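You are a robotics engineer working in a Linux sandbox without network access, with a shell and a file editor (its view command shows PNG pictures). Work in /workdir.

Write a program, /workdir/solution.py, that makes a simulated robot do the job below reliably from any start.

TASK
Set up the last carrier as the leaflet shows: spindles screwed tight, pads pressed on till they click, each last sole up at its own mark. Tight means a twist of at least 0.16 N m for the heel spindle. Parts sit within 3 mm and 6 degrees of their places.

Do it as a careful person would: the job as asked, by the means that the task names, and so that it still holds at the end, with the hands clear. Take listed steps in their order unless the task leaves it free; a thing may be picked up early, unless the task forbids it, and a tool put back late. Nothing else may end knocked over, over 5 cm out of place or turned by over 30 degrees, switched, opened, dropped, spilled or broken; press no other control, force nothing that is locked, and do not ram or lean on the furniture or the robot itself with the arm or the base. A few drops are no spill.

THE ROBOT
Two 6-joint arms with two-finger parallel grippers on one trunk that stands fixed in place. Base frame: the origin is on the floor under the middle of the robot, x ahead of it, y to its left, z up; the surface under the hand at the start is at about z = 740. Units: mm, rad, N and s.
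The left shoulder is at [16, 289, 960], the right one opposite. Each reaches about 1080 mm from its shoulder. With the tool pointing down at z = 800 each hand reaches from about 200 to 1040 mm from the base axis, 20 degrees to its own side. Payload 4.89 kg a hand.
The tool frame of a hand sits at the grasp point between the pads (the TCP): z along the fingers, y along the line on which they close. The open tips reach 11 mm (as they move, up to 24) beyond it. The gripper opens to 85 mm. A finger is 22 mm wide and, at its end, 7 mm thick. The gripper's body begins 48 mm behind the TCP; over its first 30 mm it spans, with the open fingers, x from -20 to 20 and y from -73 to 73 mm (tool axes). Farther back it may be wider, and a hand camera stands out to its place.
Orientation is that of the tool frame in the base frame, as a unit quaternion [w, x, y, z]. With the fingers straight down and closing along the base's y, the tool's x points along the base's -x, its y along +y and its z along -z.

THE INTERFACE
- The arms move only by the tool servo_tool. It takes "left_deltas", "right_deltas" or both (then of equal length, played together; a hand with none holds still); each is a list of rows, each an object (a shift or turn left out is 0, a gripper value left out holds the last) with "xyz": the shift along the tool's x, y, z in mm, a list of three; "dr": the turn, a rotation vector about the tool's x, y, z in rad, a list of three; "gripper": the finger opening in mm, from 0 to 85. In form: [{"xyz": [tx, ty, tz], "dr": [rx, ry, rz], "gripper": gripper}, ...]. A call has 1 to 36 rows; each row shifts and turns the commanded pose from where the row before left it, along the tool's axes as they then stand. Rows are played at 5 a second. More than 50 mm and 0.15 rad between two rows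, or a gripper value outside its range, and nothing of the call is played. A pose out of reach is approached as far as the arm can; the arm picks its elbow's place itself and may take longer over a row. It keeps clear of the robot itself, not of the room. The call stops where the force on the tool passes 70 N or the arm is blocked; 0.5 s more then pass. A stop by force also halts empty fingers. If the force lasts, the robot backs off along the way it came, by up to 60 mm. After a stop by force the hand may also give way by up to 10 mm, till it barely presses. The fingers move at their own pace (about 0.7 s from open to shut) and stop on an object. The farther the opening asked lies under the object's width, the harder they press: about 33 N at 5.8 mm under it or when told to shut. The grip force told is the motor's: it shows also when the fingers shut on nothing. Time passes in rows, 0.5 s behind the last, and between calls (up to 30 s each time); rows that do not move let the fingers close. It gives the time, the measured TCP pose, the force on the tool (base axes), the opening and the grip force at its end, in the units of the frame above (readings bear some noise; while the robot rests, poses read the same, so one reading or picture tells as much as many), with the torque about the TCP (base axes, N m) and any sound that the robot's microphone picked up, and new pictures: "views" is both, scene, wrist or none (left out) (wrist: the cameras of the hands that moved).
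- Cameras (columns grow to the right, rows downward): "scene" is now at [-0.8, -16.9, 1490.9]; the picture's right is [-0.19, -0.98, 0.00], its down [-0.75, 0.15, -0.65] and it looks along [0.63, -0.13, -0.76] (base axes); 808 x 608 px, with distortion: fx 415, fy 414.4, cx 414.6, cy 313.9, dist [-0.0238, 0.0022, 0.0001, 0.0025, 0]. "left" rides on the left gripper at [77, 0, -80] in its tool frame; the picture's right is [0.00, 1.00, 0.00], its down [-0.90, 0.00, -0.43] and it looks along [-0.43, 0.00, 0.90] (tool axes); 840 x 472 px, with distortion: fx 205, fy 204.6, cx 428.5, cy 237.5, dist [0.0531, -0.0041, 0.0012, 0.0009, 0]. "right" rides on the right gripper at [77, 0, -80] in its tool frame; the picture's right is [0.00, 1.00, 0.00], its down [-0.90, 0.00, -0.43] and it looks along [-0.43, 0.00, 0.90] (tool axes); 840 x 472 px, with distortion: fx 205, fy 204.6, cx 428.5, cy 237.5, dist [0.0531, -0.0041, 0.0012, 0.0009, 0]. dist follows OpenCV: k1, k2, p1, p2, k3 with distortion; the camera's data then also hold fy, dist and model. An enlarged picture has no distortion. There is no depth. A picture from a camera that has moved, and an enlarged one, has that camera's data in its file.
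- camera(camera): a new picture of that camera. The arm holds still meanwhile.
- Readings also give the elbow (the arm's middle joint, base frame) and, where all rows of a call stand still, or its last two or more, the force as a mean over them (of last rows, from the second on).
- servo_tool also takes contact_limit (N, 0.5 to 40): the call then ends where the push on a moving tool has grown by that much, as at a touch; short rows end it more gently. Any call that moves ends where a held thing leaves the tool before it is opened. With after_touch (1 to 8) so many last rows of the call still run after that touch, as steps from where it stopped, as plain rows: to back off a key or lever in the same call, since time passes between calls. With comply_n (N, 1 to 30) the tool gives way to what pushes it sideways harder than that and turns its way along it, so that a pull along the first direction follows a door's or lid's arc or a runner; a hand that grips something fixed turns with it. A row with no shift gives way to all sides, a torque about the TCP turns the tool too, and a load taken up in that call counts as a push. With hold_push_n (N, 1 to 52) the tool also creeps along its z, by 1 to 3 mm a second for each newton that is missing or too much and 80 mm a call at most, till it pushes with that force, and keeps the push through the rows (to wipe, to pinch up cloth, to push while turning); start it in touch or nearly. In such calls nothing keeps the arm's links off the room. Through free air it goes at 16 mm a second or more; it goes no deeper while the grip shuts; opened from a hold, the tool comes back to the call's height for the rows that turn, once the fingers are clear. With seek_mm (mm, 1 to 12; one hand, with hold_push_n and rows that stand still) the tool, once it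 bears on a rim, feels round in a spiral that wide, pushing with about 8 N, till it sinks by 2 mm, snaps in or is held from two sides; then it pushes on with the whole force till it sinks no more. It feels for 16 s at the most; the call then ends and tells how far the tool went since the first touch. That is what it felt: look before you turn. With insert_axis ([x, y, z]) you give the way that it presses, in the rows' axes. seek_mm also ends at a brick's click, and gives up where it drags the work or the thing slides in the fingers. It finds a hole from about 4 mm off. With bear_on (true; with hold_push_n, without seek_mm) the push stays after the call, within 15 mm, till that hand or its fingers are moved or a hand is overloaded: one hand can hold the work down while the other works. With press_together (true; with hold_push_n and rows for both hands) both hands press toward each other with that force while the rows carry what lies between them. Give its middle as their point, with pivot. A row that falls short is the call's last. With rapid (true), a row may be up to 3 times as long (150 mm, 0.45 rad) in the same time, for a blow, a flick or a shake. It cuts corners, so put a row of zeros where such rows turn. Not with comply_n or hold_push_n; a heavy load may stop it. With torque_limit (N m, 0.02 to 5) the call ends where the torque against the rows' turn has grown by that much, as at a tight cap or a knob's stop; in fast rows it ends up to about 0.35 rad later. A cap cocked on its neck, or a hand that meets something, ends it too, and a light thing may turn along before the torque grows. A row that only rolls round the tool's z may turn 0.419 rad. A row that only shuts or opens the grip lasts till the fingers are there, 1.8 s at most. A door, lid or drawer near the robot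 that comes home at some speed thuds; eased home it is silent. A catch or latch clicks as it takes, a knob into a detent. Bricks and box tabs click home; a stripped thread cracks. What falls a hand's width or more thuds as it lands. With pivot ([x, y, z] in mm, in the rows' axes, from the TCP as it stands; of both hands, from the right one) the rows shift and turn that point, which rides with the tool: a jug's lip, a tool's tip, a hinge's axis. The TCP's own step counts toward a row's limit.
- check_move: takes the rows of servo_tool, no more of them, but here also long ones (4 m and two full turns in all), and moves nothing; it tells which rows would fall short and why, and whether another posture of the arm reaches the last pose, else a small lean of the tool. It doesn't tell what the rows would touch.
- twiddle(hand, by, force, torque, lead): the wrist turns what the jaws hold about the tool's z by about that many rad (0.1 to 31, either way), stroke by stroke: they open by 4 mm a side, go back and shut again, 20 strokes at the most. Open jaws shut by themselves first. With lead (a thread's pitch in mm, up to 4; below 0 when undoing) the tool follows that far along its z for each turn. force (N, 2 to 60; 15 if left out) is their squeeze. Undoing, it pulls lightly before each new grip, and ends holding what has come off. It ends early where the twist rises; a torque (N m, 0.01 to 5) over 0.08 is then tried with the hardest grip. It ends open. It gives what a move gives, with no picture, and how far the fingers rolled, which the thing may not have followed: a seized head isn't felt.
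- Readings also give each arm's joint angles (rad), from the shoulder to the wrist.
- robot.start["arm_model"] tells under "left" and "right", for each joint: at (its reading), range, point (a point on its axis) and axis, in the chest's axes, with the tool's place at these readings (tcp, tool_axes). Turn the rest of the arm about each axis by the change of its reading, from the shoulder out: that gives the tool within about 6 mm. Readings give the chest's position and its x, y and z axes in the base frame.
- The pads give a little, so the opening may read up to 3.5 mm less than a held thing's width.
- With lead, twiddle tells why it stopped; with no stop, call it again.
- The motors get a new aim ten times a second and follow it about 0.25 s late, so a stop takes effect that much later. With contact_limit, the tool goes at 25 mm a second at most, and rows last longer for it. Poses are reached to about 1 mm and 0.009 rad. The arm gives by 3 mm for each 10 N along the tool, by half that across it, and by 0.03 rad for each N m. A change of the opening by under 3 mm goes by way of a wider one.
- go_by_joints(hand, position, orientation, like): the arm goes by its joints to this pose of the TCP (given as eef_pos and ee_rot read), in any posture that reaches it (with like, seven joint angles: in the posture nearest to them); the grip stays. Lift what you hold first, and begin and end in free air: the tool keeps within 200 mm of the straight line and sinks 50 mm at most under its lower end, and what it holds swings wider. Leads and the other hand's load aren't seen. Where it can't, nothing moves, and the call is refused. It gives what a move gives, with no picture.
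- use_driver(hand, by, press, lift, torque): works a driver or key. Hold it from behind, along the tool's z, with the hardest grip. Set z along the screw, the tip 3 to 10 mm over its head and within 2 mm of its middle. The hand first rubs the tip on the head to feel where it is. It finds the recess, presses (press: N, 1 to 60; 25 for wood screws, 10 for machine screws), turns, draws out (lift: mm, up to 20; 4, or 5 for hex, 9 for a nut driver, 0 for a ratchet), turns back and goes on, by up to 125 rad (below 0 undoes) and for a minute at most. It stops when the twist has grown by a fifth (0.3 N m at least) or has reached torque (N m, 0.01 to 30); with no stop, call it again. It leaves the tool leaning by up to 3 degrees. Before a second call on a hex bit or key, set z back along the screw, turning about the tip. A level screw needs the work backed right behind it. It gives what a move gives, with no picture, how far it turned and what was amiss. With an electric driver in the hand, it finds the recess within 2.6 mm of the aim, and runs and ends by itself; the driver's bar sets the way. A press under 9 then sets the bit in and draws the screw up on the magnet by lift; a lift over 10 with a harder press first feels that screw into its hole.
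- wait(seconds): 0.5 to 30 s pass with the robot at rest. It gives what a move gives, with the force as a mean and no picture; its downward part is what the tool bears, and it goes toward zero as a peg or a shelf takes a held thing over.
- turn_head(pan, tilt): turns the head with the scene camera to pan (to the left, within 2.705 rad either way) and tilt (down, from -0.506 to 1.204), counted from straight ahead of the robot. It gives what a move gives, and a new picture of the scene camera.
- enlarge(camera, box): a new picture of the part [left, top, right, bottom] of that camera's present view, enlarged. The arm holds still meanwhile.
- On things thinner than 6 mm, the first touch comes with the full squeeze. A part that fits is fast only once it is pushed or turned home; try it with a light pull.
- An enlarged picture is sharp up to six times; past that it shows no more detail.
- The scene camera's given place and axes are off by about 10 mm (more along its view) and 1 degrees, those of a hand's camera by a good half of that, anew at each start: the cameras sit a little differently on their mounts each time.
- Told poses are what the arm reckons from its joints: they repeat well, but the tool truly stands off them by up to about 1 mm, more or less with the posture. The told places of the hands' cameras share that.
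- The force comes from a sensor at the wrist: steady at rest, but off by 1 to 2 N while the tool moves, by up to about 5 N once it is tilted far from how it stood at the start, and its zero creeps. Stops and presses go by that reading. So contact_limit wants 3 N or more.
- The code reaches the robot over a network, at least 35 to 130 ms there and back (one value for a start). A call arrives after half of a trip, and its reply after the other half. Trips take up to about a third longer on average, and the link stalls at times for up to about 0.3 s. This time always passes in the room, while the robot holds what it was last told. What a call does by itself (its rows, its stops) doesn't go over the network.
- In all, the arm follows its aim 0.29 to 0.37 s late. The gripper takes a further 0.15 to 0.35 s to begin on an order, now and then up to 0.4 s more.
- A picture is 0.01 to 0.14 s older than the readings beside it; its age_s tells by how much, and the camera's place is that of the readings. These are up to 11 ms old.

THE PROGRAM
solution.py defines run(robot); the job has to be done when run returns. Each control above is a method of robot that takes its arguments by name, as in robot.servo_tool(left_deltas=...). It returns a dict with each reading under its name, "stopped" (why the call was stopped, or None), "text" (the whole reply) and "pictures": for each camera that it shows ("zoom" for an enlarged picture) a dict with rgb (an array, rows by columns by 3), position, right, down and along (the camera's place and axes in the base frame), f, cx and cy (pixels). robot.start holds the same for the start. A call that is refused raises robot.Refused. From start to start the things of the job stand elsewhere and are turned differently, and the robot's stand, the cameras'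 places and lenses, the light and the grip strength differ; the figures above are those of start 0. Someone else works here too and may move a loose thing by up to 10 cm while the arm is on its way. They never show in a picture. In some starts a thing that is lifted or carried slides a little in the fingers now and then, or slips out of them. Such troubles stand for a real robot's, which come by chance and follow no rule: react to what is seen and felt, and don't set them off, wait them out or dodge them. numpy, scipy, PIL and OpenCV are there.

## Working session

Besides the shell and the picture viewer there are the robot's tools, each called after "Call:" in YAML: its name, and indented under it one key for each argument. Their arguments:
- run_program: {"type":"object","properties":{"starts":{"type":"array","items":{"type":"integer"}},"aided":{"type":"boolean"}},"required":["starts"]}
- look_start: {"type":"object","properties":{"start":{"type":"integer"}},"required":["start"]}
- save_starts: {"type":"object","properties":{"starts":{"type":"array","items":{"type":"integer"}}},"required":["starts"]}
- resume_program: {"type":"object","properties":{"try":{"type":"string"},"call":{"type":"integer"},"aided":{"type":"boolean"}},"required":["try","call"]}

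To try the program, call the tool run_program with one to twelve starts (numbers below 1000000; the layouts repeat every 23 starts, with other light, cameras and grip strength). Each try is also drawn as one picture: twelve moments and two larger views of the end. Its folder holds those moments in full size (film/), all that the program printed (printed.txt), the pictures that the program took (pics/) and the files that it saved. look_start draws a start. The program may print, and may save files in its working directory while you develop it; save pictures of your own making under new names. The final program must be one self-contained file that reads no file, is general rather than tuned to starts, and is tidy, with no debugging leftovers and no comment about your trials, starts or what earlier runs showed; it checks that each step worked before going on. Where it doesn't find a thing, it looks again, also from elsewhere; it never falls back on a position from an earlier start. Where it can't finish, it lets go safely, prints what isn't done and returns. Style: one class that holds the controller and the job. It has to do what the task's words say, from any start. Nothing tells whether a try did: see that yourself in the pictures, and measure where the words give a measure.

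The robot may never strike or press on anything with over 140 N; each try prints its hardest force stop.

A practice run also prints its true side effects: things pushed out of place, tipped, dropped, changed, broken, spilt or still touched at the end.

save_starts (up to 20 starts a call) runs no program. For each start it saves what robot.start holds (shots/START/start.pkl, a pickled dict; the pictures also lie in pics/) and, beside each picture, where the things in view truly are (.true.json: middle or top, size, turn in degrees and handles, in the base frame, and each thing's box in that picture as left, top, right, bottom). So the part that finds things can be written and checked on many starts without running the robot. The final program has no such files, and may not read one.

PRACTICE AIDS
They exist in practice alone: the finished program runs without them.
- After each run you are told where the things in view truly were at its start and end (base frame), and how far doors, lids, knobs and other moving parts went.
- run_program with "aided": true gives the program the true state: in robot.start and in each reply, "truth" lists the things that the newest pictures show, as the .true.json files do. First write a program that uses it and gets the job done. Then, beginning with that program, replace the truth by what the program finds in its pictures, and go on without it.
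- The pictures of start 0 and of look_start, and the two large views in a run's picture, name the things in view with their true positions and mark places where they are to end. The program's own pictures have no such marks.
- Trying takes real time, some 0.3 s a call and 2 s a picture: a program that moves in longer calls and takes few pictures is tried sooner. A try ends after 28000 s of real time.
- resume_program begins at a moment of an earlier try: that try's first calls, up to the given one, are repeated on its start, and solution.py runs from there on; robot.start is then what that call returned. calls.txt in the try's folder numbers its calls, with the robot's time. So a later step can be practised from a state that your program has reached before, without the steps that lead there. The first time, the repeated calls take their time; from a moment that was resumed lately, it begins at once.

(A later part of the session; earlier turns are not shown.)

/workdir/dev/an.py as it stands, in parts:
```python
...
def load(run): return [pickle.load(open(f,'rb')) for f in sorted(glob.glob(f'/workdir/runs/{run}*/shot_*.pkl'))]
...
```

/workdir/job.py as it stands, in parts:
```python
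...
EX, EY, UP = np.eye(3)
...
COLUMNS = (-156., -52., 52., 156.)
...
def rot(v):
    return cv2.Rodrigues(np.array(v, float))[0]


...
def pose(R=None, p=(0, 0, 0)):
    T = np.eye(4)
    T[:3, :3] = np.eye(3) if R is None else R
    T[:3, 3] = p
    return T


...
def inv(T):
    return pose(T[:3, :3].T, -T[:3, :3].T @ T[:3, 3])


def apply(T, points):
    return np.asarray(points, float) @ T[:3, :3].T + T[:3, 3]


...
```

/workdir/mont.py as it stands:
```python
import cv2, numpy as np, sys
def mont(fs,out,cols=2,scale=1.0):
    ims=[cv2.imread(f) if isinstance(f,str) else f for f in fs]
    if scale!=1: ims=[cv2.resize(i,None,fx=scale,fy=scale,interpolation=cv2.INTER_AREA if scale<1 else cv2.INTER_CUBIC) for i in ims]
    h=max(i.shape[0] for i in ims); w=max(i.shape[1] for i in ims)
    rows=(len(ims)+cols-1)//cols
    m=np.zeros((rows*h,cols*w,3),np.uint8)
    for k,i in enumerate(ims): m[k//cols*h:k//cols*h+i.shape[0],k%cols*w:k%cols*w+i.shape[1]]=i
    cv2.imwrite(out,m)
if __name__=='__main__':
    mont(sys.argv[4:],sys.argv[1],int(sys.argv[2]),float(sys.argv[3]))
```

```bash
cd /workdir && ./lg 021_start10 700 800 '!park/|travel/move' | cut -c1-230 | head -90
```

```text
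700 pass_last/fingers r 2 [315.5 56.9 234.9] F [2 -1.3 -3.6] w 84.8 0.0
701 look left pass_last/measure_last
702 look right pass_last/measure_last
 sight measure_last last 0.87 in tool [-46.67 0.52 31.86] moved [0.55 0.53 0] [-0.01 0.01 0]
707 look left set_last/line_up
 sight check_hold last 0.67 in tool [-46.63 -0.09 31.36] moved [0.04 -0.61 -0.51] [0 0 0]
 sight check_hold last 0.69 in tool [-46.34 -0.09 30.03] moved [0.32 -0.61 -1.84] [-0.01 -0.01 0]
708 line_up/move l 3 [-155.3 -36.0 182.6] F [-0.2 -0.4 0.4] w 59.7 41.2
709 line_up/feel l 7 {6} [-154.8 -34.8 152.4] F [-0.1 -0.4 0.4] w 59.7 40.5
710 thread_on/move l 3 [-155.5 -34.4 149.4] F [-0.3 -0.8 0.5] w 59.7 40.6
711 thread_on/force l 3 [-155.5 -34.4 149.4] F [-0.3 -0.8 0.3] w 59.7 40.6
712 thread_on/feel l 36 {4.0} [-156.0 -34.0 128.9] F [-1.1 0.4 0.2] w 59.7 40.5 TOUCH19 
713 thread_on/force l 3 [-156.2 -34.4 128.9] F [-2.3 0.8 0.3] w 59.7 40.6
714 thread_on/move l 3 [-156.1 -33.7 128.8] F [-3 0.5 0.2] w 59.7 40.7
715 thread_on/feel l 22 {4.2} [-156.1 -33.3 113.5] F [-0.8 -0.7 0.6] w 59.7 40.9 TOUCH21 
716 press/feel l 8 {10} [-156.1 -33.6 112.9] F [-1.4 0.3 0.5] w 59.7 41.1 TOUCH6 
717 let_go/fingers l 2 [-155.3 -34.1 110.6] F [-0.7 -0.4 0.4] w 76.7 0.0
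718 rise/move l 5 [-154.9 -34.3 181.9] F [-0.2 -0.7 0.6] w 76.7 0.0
719 press_on/move l 3 [-156.1 -71.0 182.1] F [-0.4 -0.3 -0.2] w 0.0 30.6
720 press_on/feel l 25 {12} [-155.4 -70.8 152.4] F [0 -0.7 1.6] w 0.0 30.6 TOUCH20 
721 rise/move l 3 [-155.4 -70.8 171.7] F [-0.2 -0.5 0.2] w 0.0 30.2
722 press_on/fingers l 2 [-155.4 -70.8 171.6] F [-0.3 -0.3 -0.1] w 59.9 0.1
723 rise/move l 3 [-155.4 -70.6 178.2] F [-0.2 -0.3 0.1] w 59.9 0.1
724 look left confirm/view_of
 fit seen_at last 0.98 [-149.5 14.38 79.27] moved [5.84 -1.1 0.27] [0 0.01 -0.08]
725 seat_last/move l 3 [-152.6 -36.2 153.8] F [-0.2 -0.6 0.6] w 75.9 0.1
726 seat_last/feel l 11 {6} [-152.8 -36.0 103.5] F [-0.2 -0.5 0.5] w 75.9 0.1
727 seat_last/fingers l 2 [-153.3 -36.0 103.9] F [-1.4 -0.2 1.1] w 59.7 41.4
728 seat_last/move l 6 [-154.9 -36.2 104.1] F [-0.1 -6.3 2.5] w 59.7 41.1
729 seat_last/fingers l 2 [-154.8 -36.2 104.2] F [0 -0.9 0.3] w 76.7 0.1
730 rise/move l 5 [-155.6 -35.6 176.6] F [0.1 -0.9 0.8] w 76.7 0.1
731 look left confirm/view_of
 fit seen_at last 0.93 [-149.37 14.37 78.83] moved [5.96 -1.14 -0.15] [-0.01 0.02 -0.06]
732 seat_last/move l 3 [-151.1 -36.2 153.6] F [-0.5 -0.2 0] w 76.7 0.1
733 seat_last/feel l 11 {6} [-151.7 -36.4 103.7] F [-0.3 0 0.5] w 76.7 0.1
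734 seat_last/fingers l 2 [-152.5 -36.3 104.2] F [-1.7 0.3 1.2] w 59.7 41.0
735 seat_last/move l 5 [-154.8 -36.4 104.4] F [-0.6 -6.3 2.5] w 59.7 40.7
736 seat_last/fingers l 2 [-154.8 -36.5 104.4] F [-0.3 -0.8 0.2] w 76.7 0.1
737 rise/move l 5 [-154.7 -36.0 176.7] F [0 -0.9 0.6] w 76.7 0.0
738 look left confirm/view_of
 fit seen_at last 0.94 [-149.35 14.34 78.71] moved [5.97 -1.17 -0.27] [-0.01 0.02 -0.06]
739 seat_last/move l 3 [-151.9 -36.5 152.9] F [-0.6 -0.2 -0.1] w 76.7 0.0
740 seat_last/feel l 10 {6} [-150.9 -35.8 104.1] F [-0.2 -0.6 0] w 76.7 0.1
741 seat_last/fingers l 2 [-151.9 -35.9 105.2] F [-1.8 -0.1 1.2] w 59.9 40.6
742 seat_last/move l 5 [-153.9 -35.9 105.1] F [0.6 -1.9 5.8] w 59.9 40.8
743 seat_last/fingers l 2 [-153.8 -36.0 105.2] F [0.1 -0.7 0.5] w 75.9 0.1
744 rise/move l 5 [-154.3 -35.3 174.5] F [-0.1 -0.8 0.4] w 75.9 0.0
745 look left confirm/view_of
 fit seen_at last 0.93 [-149.6 14.52 78.66] moved [5.73 -0.99 -0.32] [-0.01 0.02 -0.06]
746 seat_last/move l 3 [-152.0 -36.1 153.8] F [0.1 -0.5 0.4] w 75.9 0.1
747 seat_last/feel l 11 {6} [-151.4 -36.7 103.3] F [-0.3 -0.4 0.5] w 75.9 0.0
748 seat_last/fingers l 2 [-152.4 -36.5 103.6] F [-2 -0.3 1.1] w 59.7 40.8
749 seat_last/move l 5 [-154.6 -36.6 104.0] F [-0.4 -4.6 2.8] w 59.7 41.5
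750 seat_last/fingers l 2 [-154.5 -36.7 104.1] F [-0.3 -0.9 0.5] w 75.6 0.1
TROUBLE Traceback (most recent call last):
751 free_hands/fingers l 2 [-154.5 -36.7 104.1] F [-0.4 -0.9 0.5] w 85.3 0.0
752 take_stock/free_hands l 16 {15} [-153.9 -35.2 182.8] F [-0.1 -0.7 -0.1] w 85.3 0.1
755 look left follow_plate/view_from_above
 fit follow_plate plate 0.42 [-0.03 -0.8 0] moved [-0.03 -0.8 0] [0 0 0]
 fit follow_plate plate 0.52 [-43.74 -1.19 0] moved [0.26 2.81 0] [0 0 -0.05]
 fit follow_plate plate 0.34 [-43.55 42.03 0] moved [0.45 -1.97 0] [0 0 -0.02]
 fit follow_plate plate 0.49 [-45.05 -0.86 0] moved [-1.05 3.14 0] [0 0 0]
 fit follow_plate plate 0.43 [-43.02 -2.29 0] moved [-5.02 1.71 0] [0 0 -0.04]
 fit follow_plate plate 0.51 [-43.32 -0.83 0] moved [-5.32 3.17 0] [0 0 0]
 fit follow_plate plate 0.49 [-45.06 -0.85 0] moved [-1.06 -2.85 0] [0 0 0]
758 look left take_stock/view_from_above
 fit seen_at last 0.02 [-195.1 12.86 78.66] moved [-1.71 0.04 -0.02] [0 0 0.02]
 fit seen_at last 0.01 [-194.37 16.47 84.99] moved [-0.97 0.01 0.01] [0 0 0.01]
 fit seen_at last 0.03 [-194.3 18.52 94.28] moved [-0.89 0.02 0] [0 0 0.01]
SEARCH last [-193.39 12.79 78.68]
761 look left <genexpr>/view_from_above
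765 look left <genexpr>/view_from_above
769 look left bench_views/view_from_above
772 look left bench_views/view_from_above
775 look left bench_views/view_from_above
778 look left bench_views/view_from_above
781 look left bench_views/view_from_above
786 look right bench_views/view_from_above
 fit settle last 1.00 [-409.93 3.12 19.58] moved [-0.09 -0.16 -0.02] [0 0 0]
791 look left bench_views/view_from_above
794 look left bench_views/view_from_above
797 look left bench_views/view_from_above
800 look left bench_views/view_from_above
```

View /workdir/runs/021_start10/film.png

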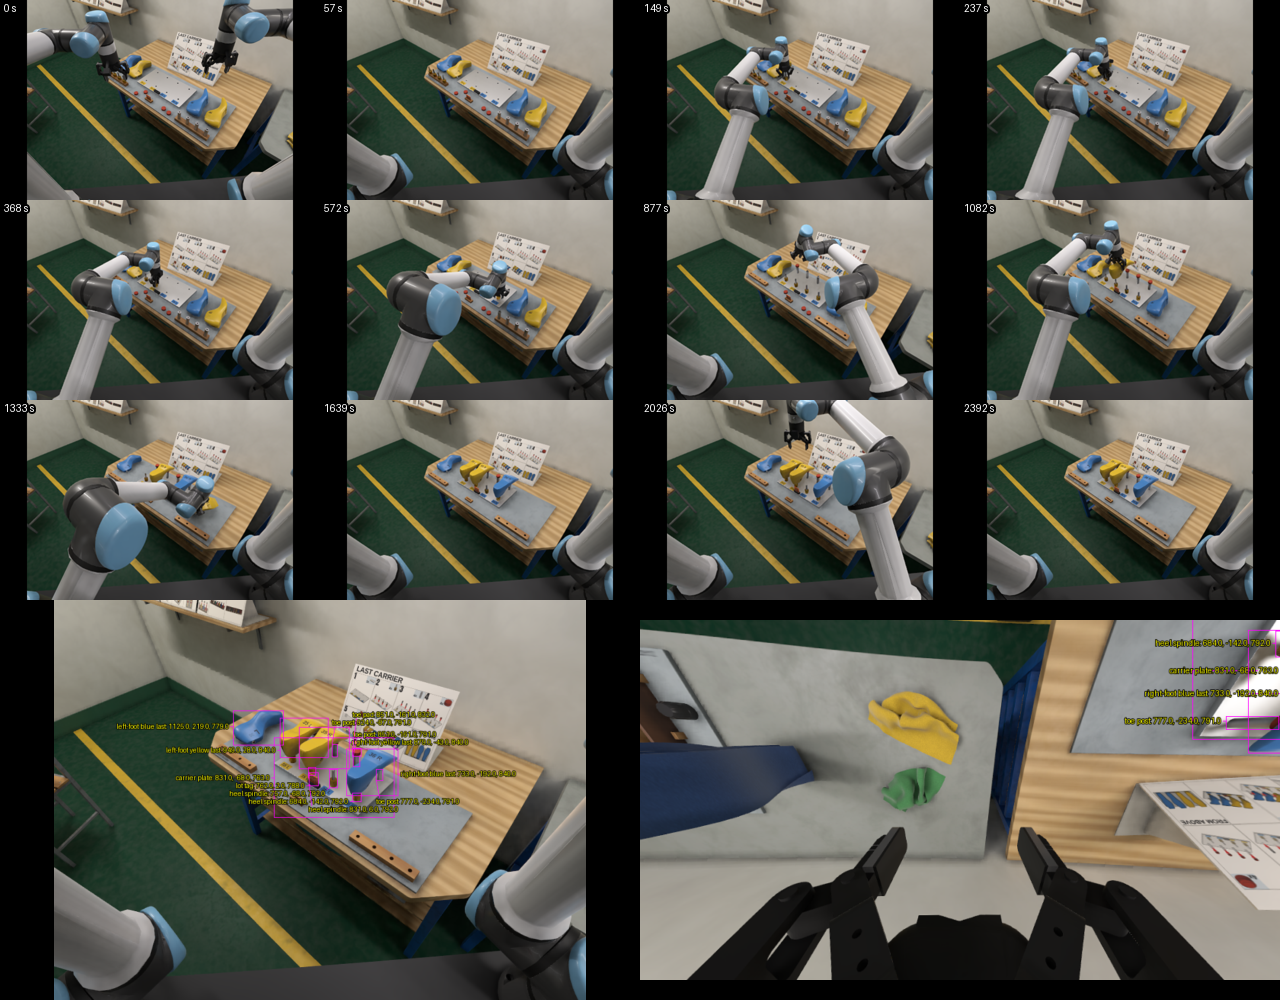

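```bash
cd /workdir && ./lg 021_start9 400 900 'thread_on|press/|let_go|press_on/feel|seen_at last|measure_last last' | cut -c1-200 | head -44; cat > dev/t3.py <<'E'
from u import *
for run in sys.argv[1:]:
    hist={}
    for f in sorted(glob.glob(f'/workdir/runs/{run}/view_*.pkl')):
        v=Record(**pickle.load(open(f,'rb'))); n=int(f[-8:-4])
        if n<350: continue
        pl=[t for t in v.truth if t['name']=='carrier plate']
        if pl: P=pose(rot(np.radians(pl[0]['yaw'])*UP),pl[0]['centre'][:2]+[761]); py=pl[0]['yaw']
        for t in v.truth:
            if t['name'].endswith('last'):
                c=apply(inv(P),t['centre'])
                if abs(c[2]-79)<2 and abs(c[0])<200 and abs(c[1]-17)<6 and 'line_up' not in v.who:
                    col=min(COLUMNS,key=lambda x:abs(x-c[0])); hist.setdefault(t['name'],[]).append((n,round(c[0]-col,1),round(c[1],1),round((t['yaw']-py-90+180)%360-180,1),t['tilt']))
    for k,h in hist.items(): print(run,k[:16],h[0],h[len(h)//2],h[-1])
E
cd dev && python3 t3.py $(ls ../runs | grep ^021) | sed 's/np.float64//g'
```

```text
413 let_go/fingers l 2 [154.5 76.7 44.1] F [-0.3 -0.1 0.6] w 36.0 0.0
436 let_go/fingers r 2 [-156.7 76.4 90] F [-0.8 0.6 -0.1] w 43.5 0.0
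454 let_go/fingers r 2 [-53.4 77.6 89.5] F [-0.4 0.8 -0.2] w 44.8 0.1
477 let_go/fingers r 2 [58 85.4 91.2] F [-0.4 -1 -0.7] w 44.0 0.0
507 let_go/fingers r 2 [162.8 83.8 90.5] F [-1.2 -1.6 -0.5] w 44.0 0.1
527 let_go/fingers r 2 [0.5 -97.3 49.5] F [-0.2 0.6 0] w 22.1 0.0
 sight measure_last last 0.80 in tool [-20.34 -14.49 13.04] moved [-0.45 0.66 1.94] [-0.05 -0.01 -0.02]
 sight measure_last last 0.72 in tool [-24.73 0.54 28.71] moved [-0.76 0.33 0.84] [0.01 -0.01 0]
 sight measure_last last 0.73 in tool [-24.85 0.7 28.57] moved [-0.89 0.49 0.7] [0 -0.01 0]
568 thread_on/move l 3 [-52.8 -12.0 150.4] F [-0.5 -0.2 0.6] w 63.2 36.1
569 thread_on/force l 3 [-52.8 -12.0 150.5] F [-0.5 -0.3 0.6] w 63.2 35.5
570 thread_on/feel l 36 {4.0} [-53.2 -12.7 106.8] F [-0.8 -0.8 0.8] w 63.2 35.8
571 thread_on/feel l 4 {4.0} [-53.3 -13.3 104.0] F [-1 -3.4 0.6] w 63.2 35.8
572 press/feel l 3 {10} [-53.1 -13.4 103.8] F [-1.5 -5.9 9.5] w 63.2 35.7
573 let_go/fingers l 2 [-53.0 -13.2 101.6] F [-0.8 -0.4 0.7] w 76.5 0.2
576 press_on/feel l 28 {12} [-54.2 -69.6 151.6] F [-0.2 -0.2 1.6] w 0.0 26.2 TOUCH23 
 fit seen_at last 0.97 [-54.08 15.62 79.08] moved [-0.21 -0.28 0.08] [0 0 0]
 sight measure_last last 0.87 in tool [20.64 15.61 11.47] moved [0.31 1.06 1.21] [0.07 0.01 0]
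 sight measure_last last 0.89 in tool [-24.19 0.7 28.19] moved [-0.07 0.71 0.19] [0 0.01 0]
615 thread_on/move l 3 [156.1 -8.7 148.9] F [-0.6 -0.2 0.8] w 64.8 35.5
616 thread_on/force l 3 [156.2 -8.7 149.0] F [-0.6 -0.3 0.9] w 64.8 36.2
617 thread_on/feel l 36 {4.0} [155.1 -8.7 105.2] F [-0.6 -0.8 0.7] w 64.8 35.9
618 thread_on/feel l 3 {4.0} [155.4 -9.0 103.2] F [-0.8 -2.5 0.4] w 64.8 35.5
619 press/feel l 3 {10} [155.5 -9.4 102.5] F [-0.8 -3.3 8.3] w 64.8 35.4
620 let_go/fingers l 2 [155.4 -9.2 100.3] F [-0.9 -0.1 0.7] w 76.0 0.0
623 press_on/feel l 28 {12} [154.6 -67.0 152.1] F [-1.3 -0.4 1.9] w 0.0 28.8 TOUCH23 
 fit seen_at last 0.89 [154.33 19.12 78.59] moved [-0.37 0.31 -0.41] [-0.01 0 0]
640 let_go/fingers l 2 [305.0 13.8 25.5] F [-1.1 0 0.2] w 84.8 0.0
 sight measure_last last 0.87 in tool [20.98 -15.32 12.22] moved [1.05 -0.76 1.25] [-0.06 0.02 0]
 sight measure_last last 0.89 in tool [-23.67 0.2 28.77] moved [-0.01 -0.22 0.54] [-0.01 0 0]
676 thread_on/move l 3 [-156.3 -10.9 149.3] F [-0.5 -0.4 0.3] w 63.7 36.0
677 thread_on/force l 3 [-156.4 -11.0 149.2] F [-0.5 -0.4 0.2] w 63.7 35.6
678 thread_on/feel l 36 {4.0} [-156.1 -10.8 107.6] F [-1.3 0.1 1.6] w 63.7 35.8
679 thread_on/feel l 2 {4.0} [-156.1 -11.4 105.3] F [-1.3 -1.6 0.7] w 63.7 35.7
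680 press/feel l 4 {10} [-156.0 -12.6 103.0] F [-0.4 -1.4 1.6] w 63.7 36.4 TOUCH4 
681 let_go/fingers l 2 [-155.7 -10.8 101.2] F [-0.6 -1 0.6] w 76.8 0.0
684 press_on/feel l 31 {12} [-156.5 -69.8 151.6] F [-0.7 -0.4 0.9] w 0.0 28.6 TOUCH27 
 fit seen_at last 0.99 [-155.74 14.84 79.51] moved [0.58 -1.02 0.52] [0 0 0]
701 let_go/fingers l 2 [306 13.7 27.3] F [-1 -0.5 -0.6] w 85.1 0.0
 sight measure_last last 0.82 in tool [21.23 -15.52 11.62] moved [1.15 -1.03 0.76] [-0.06 0.01 0]
 sight measure_last last 0.69 in tool [-24.86 0.29 28.92] moved [-0.3 0 0.31] [-0.02 -0.01 -0.01]
 sight measure_last last 0.72 in tool [-25.28 0.33 29.08] moved [-0.73 0.03 0.48] [-0.01 -0.01 -0.01]
737 thread_on/move l 3 [51.6 -9.5 149.9] F [-0.6 -0.6 0.8] w 64.8 36.1
738 thread_on/force l 3 [51.7 -9.6 150.0] F [-0.6 -0.8 0.8] w 64.8 36.0
021_start1 right-foot yello (621, (1.1), (15.6), 0.0, 180) (711, (1.1), (15.6), 0.0, 180) (815, (1.1), (15.6), 0.0, 180)
021_start1 right-foot blue  (670, (0.3), (17.7), 0.0, 180) (746, (0.3), (17.7), 0.0, 180) (815, (0.3), (17.7), 0.0, 180)
021_start1 left-foot yellow (733, (-1.0), (15.6), 0.0, 180) (778, (-1.0), (15.6), 0.0, 180) (815, (-0.3), (16.3), 0.0, 180)
021_start1 left-foot blue l (807, (-1.1), (18.4), 0.0, 179) (810, (-1.1), (18.4), 0.0, 179) (815, (-1.1), (18.4), 0.0, 179)
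021_start10 right-foot yello (557, (0.4), (16.3), 0.0, 180) (925, (0.4), (16.3), 0.0, 180) (1202, (0.4), (16.3), 0.0, 180)
021_start10 right-foot blue  (606, (1.0), (18.4), 0.0, 180) (937, (1.0), (18.4), 0.0, 179) (1202, (1.0), (18.4), 0.0, 179)
021_start10 left-foot yellow (724, (4.7), (15.6), -5.0, 180) (970, (4.7), (15.6), -3.0, 178) (1202, (4.7), (15.6), -3.0, 178)
021_start11 right-foot yello (577, (1.1), (15.6), 0.0, 180) (957, (0.4), (14.8), 0.0, 180) (1229, (0.4), (14.8), 0.0, 180)
021_start11 right-foot blue  (624, (1.0), (18.4), 0.0, 180) (970, (1.0), (18.4), 0.0, 180) (1229, (1.0), (18.4), 0.0, 180)
021_start11 left-foot yellow (685, (-0.3), (14.8), 0.0, 180) (982, (-0.3), (14.8), 0.0, 180) (1229, (-0.3), (14.8), 0.0, 180)
021_start11 left-foot blue l (745, (-9.6), (18.4), 7.0, 178) (998, (-3.2), (19.1), 2.0, 179) (1229, (-3.2), (19.1), 2.0, 179)
021_start2 right-foot yello (565, (1.1), (15.6), 0.0, 180) (658, (1.1), (15.6), 0.0, 180) (761, (1.1), (15.6), 0.0, 180)
021_start2 right-foot blue  (621, (7.3), (19.1), -5.0, 178) (697, (1.7), (19.1), 0.0, 179) (761, (1.7), (19.1), 0.0, 179)
021_start2 left-foot yellow (691, (-0.3), (14.8), 1.0, 180) (727, (-0.3), (14.8), 1.0, 180) (761, (-0.3), (14.8), 1.0, 180)
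021_start2 left-foot blue l (755, (0.3), (18.4), 0.0, 179) (758, (0.3), (18.4), 0.0, 179) (761, (0.3), (18.4), 0.0, 179)
021_start4 right-foot yello (627, (1.1), (15.6), 0.0, 180) (1003, (1.1), (15.6), 0.0, 180) (1290, (1.1), (15.6), 0.0, 180)
021_start4 right-foot blue  (1159, (1.7), (19.1), 0.0, 180) (1223, (1.0), (19.8), 0.0, 180) (1290, (1.0), (19.8), 0.0, 179)
021_start4 left-foot yellow (1220, (-0.3), (14.8), 0.0, 180) (1254, (-0.3), (14.8), 0.0, 180) (1290, (-0.3), (14.8), 0.0, 180)
021_start4 left-foot blue l (1282, (-0.4), (19.1), 0.0, 179) (1285, (-0.4), (19.1), 0.0, 179) (1290, (-0.4), (19.1), 0.0, 179)
021_start5 right-foot yello (539, (1.1), (14.1), 0.0, 180) (863, (1.8), (14.8), -1.0, 180) (1081, (1.8), (14.8), -1.0, 180)
021_start5 right-foot blue  (586, (1.0), (18.4), 0.0, 180) (894, (3.1), (19.1), -1.0, 178) (1081, (3.8), (18.4), -2.0, 178)
021_start5 left-foot yellow (894, (-0.3), (14.8), -1.0, 180) (993, (-0.3), (14.8), 0.0, 180) (1081, (-0.3), (14.8), 0.0, 180)
021_start5 left-foot blue l (972, (-6.7), (18.4), 4.0, 178) (1033, (-3.9), (18.4), 2.0, 179) (1081, (0.3), (18.4), 0.0, 179)
021_start6 right-foot yello (636, (-1.0), (14.8), 2.0, 180) (737, (-1.0), (14.8), 1.0, 180) (845, (-1.0), (14.8), 2.0, 180)
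021_start6 right-foot blue  (704, (0.3), (17.7), 0.0, 180) (783, (1.0), (18.4), 0.0, 180) (845, (1.0), (18.4), 0.0, 180)
021_start6 left-foot yellow (765, (-0.3), (14.8), 0.0, 180) (808, (-0.3), (14.8), 0.0, 180) (845, (-0.3), (14.8), 0.0, 180)
021_start6 left-foot blue l (837, (-0.4), (17.7), 0.0, 179) (840, (-0.4), (17.7), 0.0, 179) (845, (-0.4), (17.7), 0.0, 179)
021_start8 right-foot yello (557, (1.1), (15.6), 0.0, 180) (634, (1.1), (15.6), 0.0, 180) (726, (1.1), (15.6), 0.0, 180)
021_start8 right-foot blue  (604, (1.0), (19.8), 0.0, 179) (677, (1.7), (19.1), 0.0, 179) (726, (1.7), (19.1), 0.0, 179)
021_start8 left-foot yellow (657, (-1.7), (16.3), 0.0, 180) (693, (-1.7), (16.3), 0.0, 180) (726, (-1.7), (16.3), 0.0, 180)
021_start8 left-foot blue l (720, (-1.1), (18.4), 0.0, 180) (723, (-1.1), (18.4), 0.0, 180) (726, (-1.1), (18.4), 0.0, 180)
021_start9 right-foot yello (580, (-0.3), (15.6), 0.0, 180) (667, (-0.3), (15.6), 0.0, 180) (757, (-0.3), (15.6), 0.0, 180)
021_start9 right-foot blue  (627, (0.3), (19.1), 0.0, 180) (691, (0.3), (19.1), 0.0, 180) (757, (1.0), (18.4), 0.0, 180)
021_start9 left-foot yellow (688, (-0.3), (14.8), 0.0, 180) (721, (-0.3), (14.8), 0.0, 180) (757, (-0.3), (14.8), 0.0, 180)
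021_start9 left-foot blue l (749, (-0.4), (17.7), 0.0, 180) (752, (-0.4), (17.7), 0.0, 180) (757, (-0.4), (17.7), 0.0, 180)
```

```bash
cd /workdir && ./lg 021_start9 545 576 '' m | cut -c1-200; sed -n 568,570p runs/021_start9/calls.txt | cut -c1-600; grep -rn "wait(" dev/*.py | head
```

```text
545 take/fingers r 2 [426.9 23.4 31.4] F [1 1.1 2.2] M [-0.13 0.28 -0.24] w 58.9 36.1
546 rise/move r 9 [426.9 22.0 79.8] F [1.6 0.8 -5.9] M [-0.01 0.13 -0.13] w 58.9 35.6
548 travel/move r 17 [342.3 -25.7 235.1] F [4.4 -4.5 -4.4] M [0.06 -0.29 -0.77] w 58.9 35.9
550 travel/move l 27 [297.4 -61.8 314.2] F [0 0 0.5] M [-0.01 -0.11 0] w 76.0 0.1
551 look right pass_last/measure_last
552 look left pass_last/measure_last
 sight measure_last last 0.80 in tool [-20.34 -14.49 13.04] moved [-0.45 0.66 1.94] [-0.05 -0.01 -0.02]
553 pass_last/move l 6 [299.9 -53.9 280.4] F [-0.4 -0.1 0.3] M [0.06 -0.05 0.02] w 76.0 0.1
554 pass_last/feel l 9 {6} [304.1 -52.3 240.3] F [-0.4 0.2 0.9] M [-0.04 -0.05 -0.01] w 76.0 0.0
555 pass_last/fingers l 2 [304.4 -52.3 240.1] F [-0.2 -0.3 0.9] M [-0.23 -0.06 -0.19] w 63.2 35.9
556 pass_last/fingers r 2 [342.2 -25.4 235.2] F [4.3 -4.5 -1.2] M [0.04 -0.14 -0.72] w 70.4 0.0
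557 pass_last/move r 9 [332.1 64.3 235.3] F [4.3 -4.6 0.7] M [0.03 -0.15 -0.7] w 70.4 0.1
558 pass_last/fingers r 2 [332.1 64.3 235.2] F [4.4 -4.8 0.3] M [-0.02 -0.16 -0.72] w 85.1 0.0
559 look left pass_last/measure_last
560 look right pass_last/measure_last
 sight measure_last last 0.72 in tool [-24.73 0.54 28.71] moved [-0.76 0.33 0.84] [0.01 -0.01 0]
 sight measure_last last 0.73 in tool [-24.85 0.7 28.57] moved [-0.89 0.49 0.7] [0 -0.01 0]
562 travel/move r 20 [905.0 172.4 357.4] F [-0.1 0.3 -0.6] M [-0.04 -0.05 -0.01] w 85.1 0.0
564 travel/move l 11 [-53.7 -13.6 187.4] F [-0.8 0.1 0.4] M [-0.09 -0.11 -0.03] w 63.2 35.5
565 look left set_last/line_up
 sight check_hold last 0.89 in tool [-24.57 1.13 29.45] moved [0.3 0.43 0.88] [0 0.02 0]
566 line_up/move l 3 [-53.3 -12.7 187.9] F [-0.6 -0.1 0.3] M [-0.1 -0.14 -0.01] w 63.2 35.1
567 line_up/feel l 8 {6} [-53.6 -12.9 152.0] F [-0.6 -0.2 0.5] M [-0.08 -0.09 0.02] w 63.2 35.5
568 thread_on/move l 3 [-52.8 -12.0 150.4] F [-0.5 -0.2 0.6] M [-0.07 -0.09 0] w 63.2 36.1
569 thread_on/force l 3 [-52.8 -12.0 150.5] F [-0.5 -0.3 0.6] M [-0.08 -0.11 0] w 63.2 35.5
570 thread_on/feel l 36 {4.0} [-53.2 -12.7 106.8] F [-0.8 -0.8 0.8] M [-0.12 -0.12 0.01] w 63.2 35.8
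571 thread_on/feel l 4 {4.0} [-53.3 -13.3 104.0] F [-1 -3.4 0.6] M [0.09 -0.12 0.04] w 63.2 35.8
572 press/feel l 3 {10} [-53.1 -13.4 103.8] F [-1.5 -5.9 9.5] M [0.03 -0.13 0.05] w 63.2 35.7
573 let_go/fingers l 2 [-53.0 -13.2 101.6] F [-0.8 -0.4 0.7] M [-0.04 -0.13 -0.01] w 76.5 0.2
574 rise/move l 6 [-53.0 -13.4 186.8] F [-0.6 -0.5 0.3] M [0.04 -0.1 -0.03] w 76.5 0.0
575 press_on/move l 4 [-54.3 -69.5 186.9] F [-0.5 -0.5 0.3] M [-0.06 -0.08 0] w 0.0 28.8
576 press_on/feel l 28 {12} [-54.2 -69.6 151.6] F [-0.2 -0.2 1.6] M [0.04 -0.07 0.02] w 0.0 26.2 TOUCH23 
568 1158.4 s servo_tool
569 1159.7 s servo_tool
570 1167.6 s servo_tool
```

```bash
cd /workdir && ./lg 021_start5 735 800 '!park/' m | cut -c1-210 | head -70
```

```text
735 thread_on/force l 3 [-154.8 -10.3 136.6] F [0.3 -0.4 -4.5] M [-0.02 0.02 0.02] w 60.8 38.2
736 thread_on/move l 3 [-154.9 -10.4 136.4] F [-0.2 0.3 -3.7] M [-0.08 -0.01 0] w 60.8 38.0
737 thread_on/feel l 27 {5.0} [-154.9 -10.3 136.2] F [0.2 -0.2 -4] M [0.06 0 0.01] w 60.8 38.0 TOUCH5 
738 thread_on/force l 3 [-154.4 -10.7 136.4] F [0 0.1 -3.9] M [0 0 0.03] w 60.8 37.9
739 thread_on/move l 3 [-155.2 -9.6 136.0] F [0.2 -0.3 -3.1] M [-0.01 0.02 0.03] w 60.8 38.1
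740 thread_on/feel l 26 {5.2} [-155.2 -9.5 136.0] F [0.1 0.1 -4] M [0.02 -0.02 0.03] w 60.8 37.7 TOUCH4 
741 thread_on/force l 3 [-155.2 -9.5 136.0] F [0 -0.4 -4.6] M [0.01 -0.03 0.02] w 60.8 37.6
742 thread_on/move l 3 [-155.1 -9.6 136.0] F [0 -0.1 -4.3] M [-0.08 -0.08 0.03] w 60.8 37.8
743 thread_on/feel l 26 {5.5} [-155.2 -9.5 135.8] F [0.1 0.1 -4.3] M [0.05 -0.01 0.03] w 60.8 38.0 TOUCH5 
744 thread_on/force l 3 [-155.0 -9.5 136.1] F [0.1 -0.2 -4.9] M [-0.02 0.02 0.04] w 60.8 38.1
745 thread_on/move l 3 [-155.1 -9.3 135.8] F [-0.1 0 -3.8] M [0.03 -0.07 0] w 60.8 37.8
746 thread_on/feel l 26 {5.8} [-155.1 -9.1 135.7] F [-0.1 -0.1 -1.2] M [0.08 -0.04 0.01] w 60.8 37.9 TOUCH4 
747 thread_on/force l 3 [-155.1 -9.1 135.7] F [0.1 -0.3 -2.1] M [0.12 -0.02 0.02] w 60.8 37.7
748 thread_on/move l 3 [-155.0 -9.1 135.7] F [0.1 0 -2.3] M [0.08 -0.01 0.02] w 60.8 38.7
749 thread_on/feel l 26 {6.0} [-155.1 -8.7 135.5] F [0.6 -0.4 -1.4] M [0.18 0.04 0.02] w 60.8 37.1 TOUCH5 
750 thread_on/force l 3 [-155.0 -8.8 135.5] F [0.3 -0.1 -2.3] M [0.11 0.04 0.03] w 60.8 38.0
751 thread_on/move l 3 [-155.0 -8.8 135.5] F [0.3 0.1 -2.7] M [0.1 0.01 0.03] w 60.8 37.8
752 thread_on/feel l 26 {6.2} [-155.1 -8.4 135.4] F [0.4 -0.5 -1.8] M [0.16 0.01 0.02] w 60.8 37.8 TOUCH5 
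753 thread_on/force l 3 [-155.1 -8.4 135.4] F [0.1 -0.3 -2.5] M [0.1 -0.04 0.02] w 60.8 37.5
754 thread_on/move l 3 [-155.1 -8.4 135.4] F [0 0 -2.7] M [0.08 -0.04 0.02] w 60.8 37.6
755 thread_on/feel l 26 {6.5} [-155.7 -8.2 130.8] F [-0.8 -2.2 -2.4] M [0.18 -0.01 -0.04] w 60.8 37.6 TOUCH7 
756 thread_on/force l 3 [-155.7 -8.1 130.8] F [-0.7 -2 -2.7] M [0.16 0.03 -0.04] w 60.8 37.5
757 thread_on/move l 3 [-155.7 -8.1 130.8] F [-0.7 -1.3 -2.8] M [0.13 0.05 -0.04] w 60.8 37.7
758 thread_on/feel l 22 {6.8} [-156.4 -8.9 130.7] F [-1.1 -1.1 -3.9] M [0.1 -0.01 -0.04] w 60.8 38.1 TOUCH6 
759 thread_on/force l 3 [-156.1 -8.9 130.7] F [-2.4 -0.5 -3.7] M [0.09 0.18 -0.15] w 60.8 37.6
760 thread_on/move l 3 [-156.4 -8.8 130.7] F [-1.5 -1.2 -3.4] M [0.08 0.06 -0.09] w 60.8 37.7
761 thread_on/feel l 22 {7.0} [-156.5 -9.3 130.2] F [0.4 -2.5 -2.9] M [0.1 0 -0.04] w 60.8 37.8 TOUCH5 
762 thread_on/force l 3 [-156.5 -9.1 130.3] F [0.1 -2.2 -3.5] M [-0.01 -0.06 -0.03] w 60.8 38.3
763 thread_on/move l 3 [-156.4 -9.4 130.3] F [-0.1 -0.9 -5.2] M [-0.07 -0.03 0.01] w 60.8 37.9
764 thread_on/feel l 21 {7.2} [-156.5 -10.0 129.2] F [0.2 -1.9 -2.6] M [0.08 -0.09 0] w 60.8 37.6 TOUCH5 
765 thread_on/force l 3 [-156.4 -9.9 129.2] F [0.1 -1.8 -3.1] M [0.03 -0.08 0] w 60.8 38.0
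766 thread_on/move l 3 [-156.7 -9.8 129.3] F [0.1 -1.9 -2.7] M [0.12 -0.01 0.01] w 60.8 37.8
767 thread_on/feel l 21 {7.5} [-156.8 -9.8 129.2] F [0.7 -2.1 -2] M [0.13 0.01 0.01] w 60.8 37.5 TOUCH6 
768 thread_on/force l 3 [-156.8 -9.8 129.2] F [0.5 -2.1 -2.8] M [0.07 -0.01 0.01] w 60.8 37.9
769 thread_on/move l 3 [-156.8 -9.8 129.3] F [0.4 -1.6 -2.9] M [0.11 -0.02 0.01] w 60.8 38.2
770 thread_on/feel l 21 {7.8} [-156.3 -9.9 129.1] F [0.3 -2.1 -1.9] M [0.14 0 0.03] w 60.8 37.8 TOUCH6 
771 thread_on/force l 3 [-156.2 -9.9 129.2] F [0.4 -1.7 -2.7] M [0.06 0.05 0.03] w 60.8 37.7
772 thread_on/move l 3 [-156.2 -9.9 129.2] F [0.4 -1.2 -2.9] M [0.04 0.05 0.03] w 60.8 37.8
773 thread_on/feel l 21 {8.0} [-156.6 -9.9 129.1] F [0.2 -0.9 -2.1] M [0.13 0.01 0.02] w 60.8 38.1 TOUCH5 
774 thread_on/force l 3 [-156.6 -9.9 129.2] F [0 -0.9 -3] M [0.03 0 0] w 60.8 37.7
775 thread_on/move l 3 [-156.6 -9.9 129.2] F [-0.1 -0.5 -3.1] M [0.05 0.02 0.01] w 60.8 37.8
776 thread_on/feel l 21 {8.2} [-156.6 -9.9 129.1] F [0.5 -2.1 -1.7] M [0.18 -0.01 0.01] w 60.8 37.8 TOUCH6 
777 thread_on/force l 3 [-156.6 -9.9 129.1] F [0.3 -1.7 -3] M [0.05 -0.06 0.01] w 60.8 38.2
778 thread_on/move l 3 [-156.5 -9.8 129.2] F [0.2 -1.1 -3.3] M [0.04 -0.01 0.01] w 60.8 37.6
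779 thread_on/feel l 21 {8.5} [-156.4 -10.0 129.0] F [0.2 -1.5 -1.7] M [0.13 -0.02 0.01] w 60.8 37.5 TOUCH6 
780 thread_on/force l 3 [-156.4 -10.0 129.1] F [0.3 -1.6 -2.7] M [0.07 0 0.01] w 60.8 37.9
781 thread_on/move l 3 [-156 -10.1 129.1] F [-0.7 1.9 -2.9] M [0.03 0.06 -0.04] w 60.8 38.0
782 thread_on/feel l 20 {8.8} [-155.9 -10.1 129.0] F [0.1 -1 -2.3] M [0.08 -0.01 0] w 60.8 37.7 TOUCH7 
783 thread_on/force l 3 [-155.9 -10.1 129.1] F [0.1 -1 -2.7] M [0.08 -0.02 0] w 60.8 38.2
784 thread_on/move l 3 [-156 -10.1 129.1] F [-1.2 2.2 -2.4] M [0.08 0.16 -0.13] w 60.8 37.9
785 thread_on/feel l 20 {9.0} [-155.9 -10.1 129.0] F [0.1 -1 -2.2] M [0.11 -0.01 -0.04] w 60.8 38.1 TOUCH7 
786 thread_on/force l 3 [-155.9 -10.1 129.1] F [-0.8 0.8 -2.8] M [0.11 0.16 -0.04] w 60.8 37.8
787 thread_on/move l 3 [-156.4 -10.1 129.1] F [-0.9 0.8 -2.3] M [-0.13 0.23 -0.07] w 60.8 37.8
788 thread_on/feel l 20 {9.2} [-156.4 -10.1 129.0] F [0.1 -1.3 -1.2] M [0.09 0.08 0.01] w 60.8 37.7 TOUCH6 
789 thread_on/force l 3 [-156.4 -10.0 129.0] F [0 -1.3 -2.4] M [0.04 0.07 0] w 60.8 37.2
790 thread_on/move l 3 [-156.3 -10.1 129.1] F [0.9 -1.7 -3] M [0.06 -0.08 0.09] w 60.8 38.0
791 thread_on/feel l 20 {9.5} [-156.2 -10.0 129.0] F [0.5 -1.8 -1] M [0.15 -0.02 0.07] w 60.8 37.9 TOUCH7 
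792 thread_on/force l 3 [-156.2 -10.1 129.0] F [0.2 -1.6 -2.7] M [0.06 -0.02 0.04] w 60.8 37.7
793 thread_on/move l 3 [-156.1 -10.0 129.1] F [0.2 -0.8 -2.9] M [0.04 -0.01 0.04] w 60.8 37.4
794 thread_on/feel l 20 {9.8} [-156.2 -10.0 128.9] F [0.5 -1.5 -1.6] M [0.06 -0.04 0.06] w 60.8 37.8 TOUCH7 
795 thread_on/force l 3 [-156.1 -10.0 129.0] F [0 -1.4 -2.4] M [0.02 -0.04 0.04] w 60.8 37.9
796 thread_on/move l 3 [-156.1 -10.0 129.1] F [-0.2 -1 -2.5] M [-0.01 -0.08 0.02] w 60.8 37.3
TROUBLE Traceback (most recent call last):
797 free_hands/fingers l 2 [-156.1 -10.0 129.1] F [-0.2 -0.7 -2.3] M [0.04 -0.06 0.03] w 60.8 37.9
798 take_stock/free_hands l 16 {15} [-155.4 -11.5 192.0] F [0.1 -0.6 -5.6] M [-0.04 -0.01 0.01] w 60.8 37.6 left hand out of reach, approached as far as the arm can: row 14 (row 14: joint 3 at its end (1 is at 
800 travel/move l 19 [321.5 -65.5 112.0] F [0.5 -0.1 -5.6] M [-0.08 -0.01 0.02] w 60.8 38.1
```

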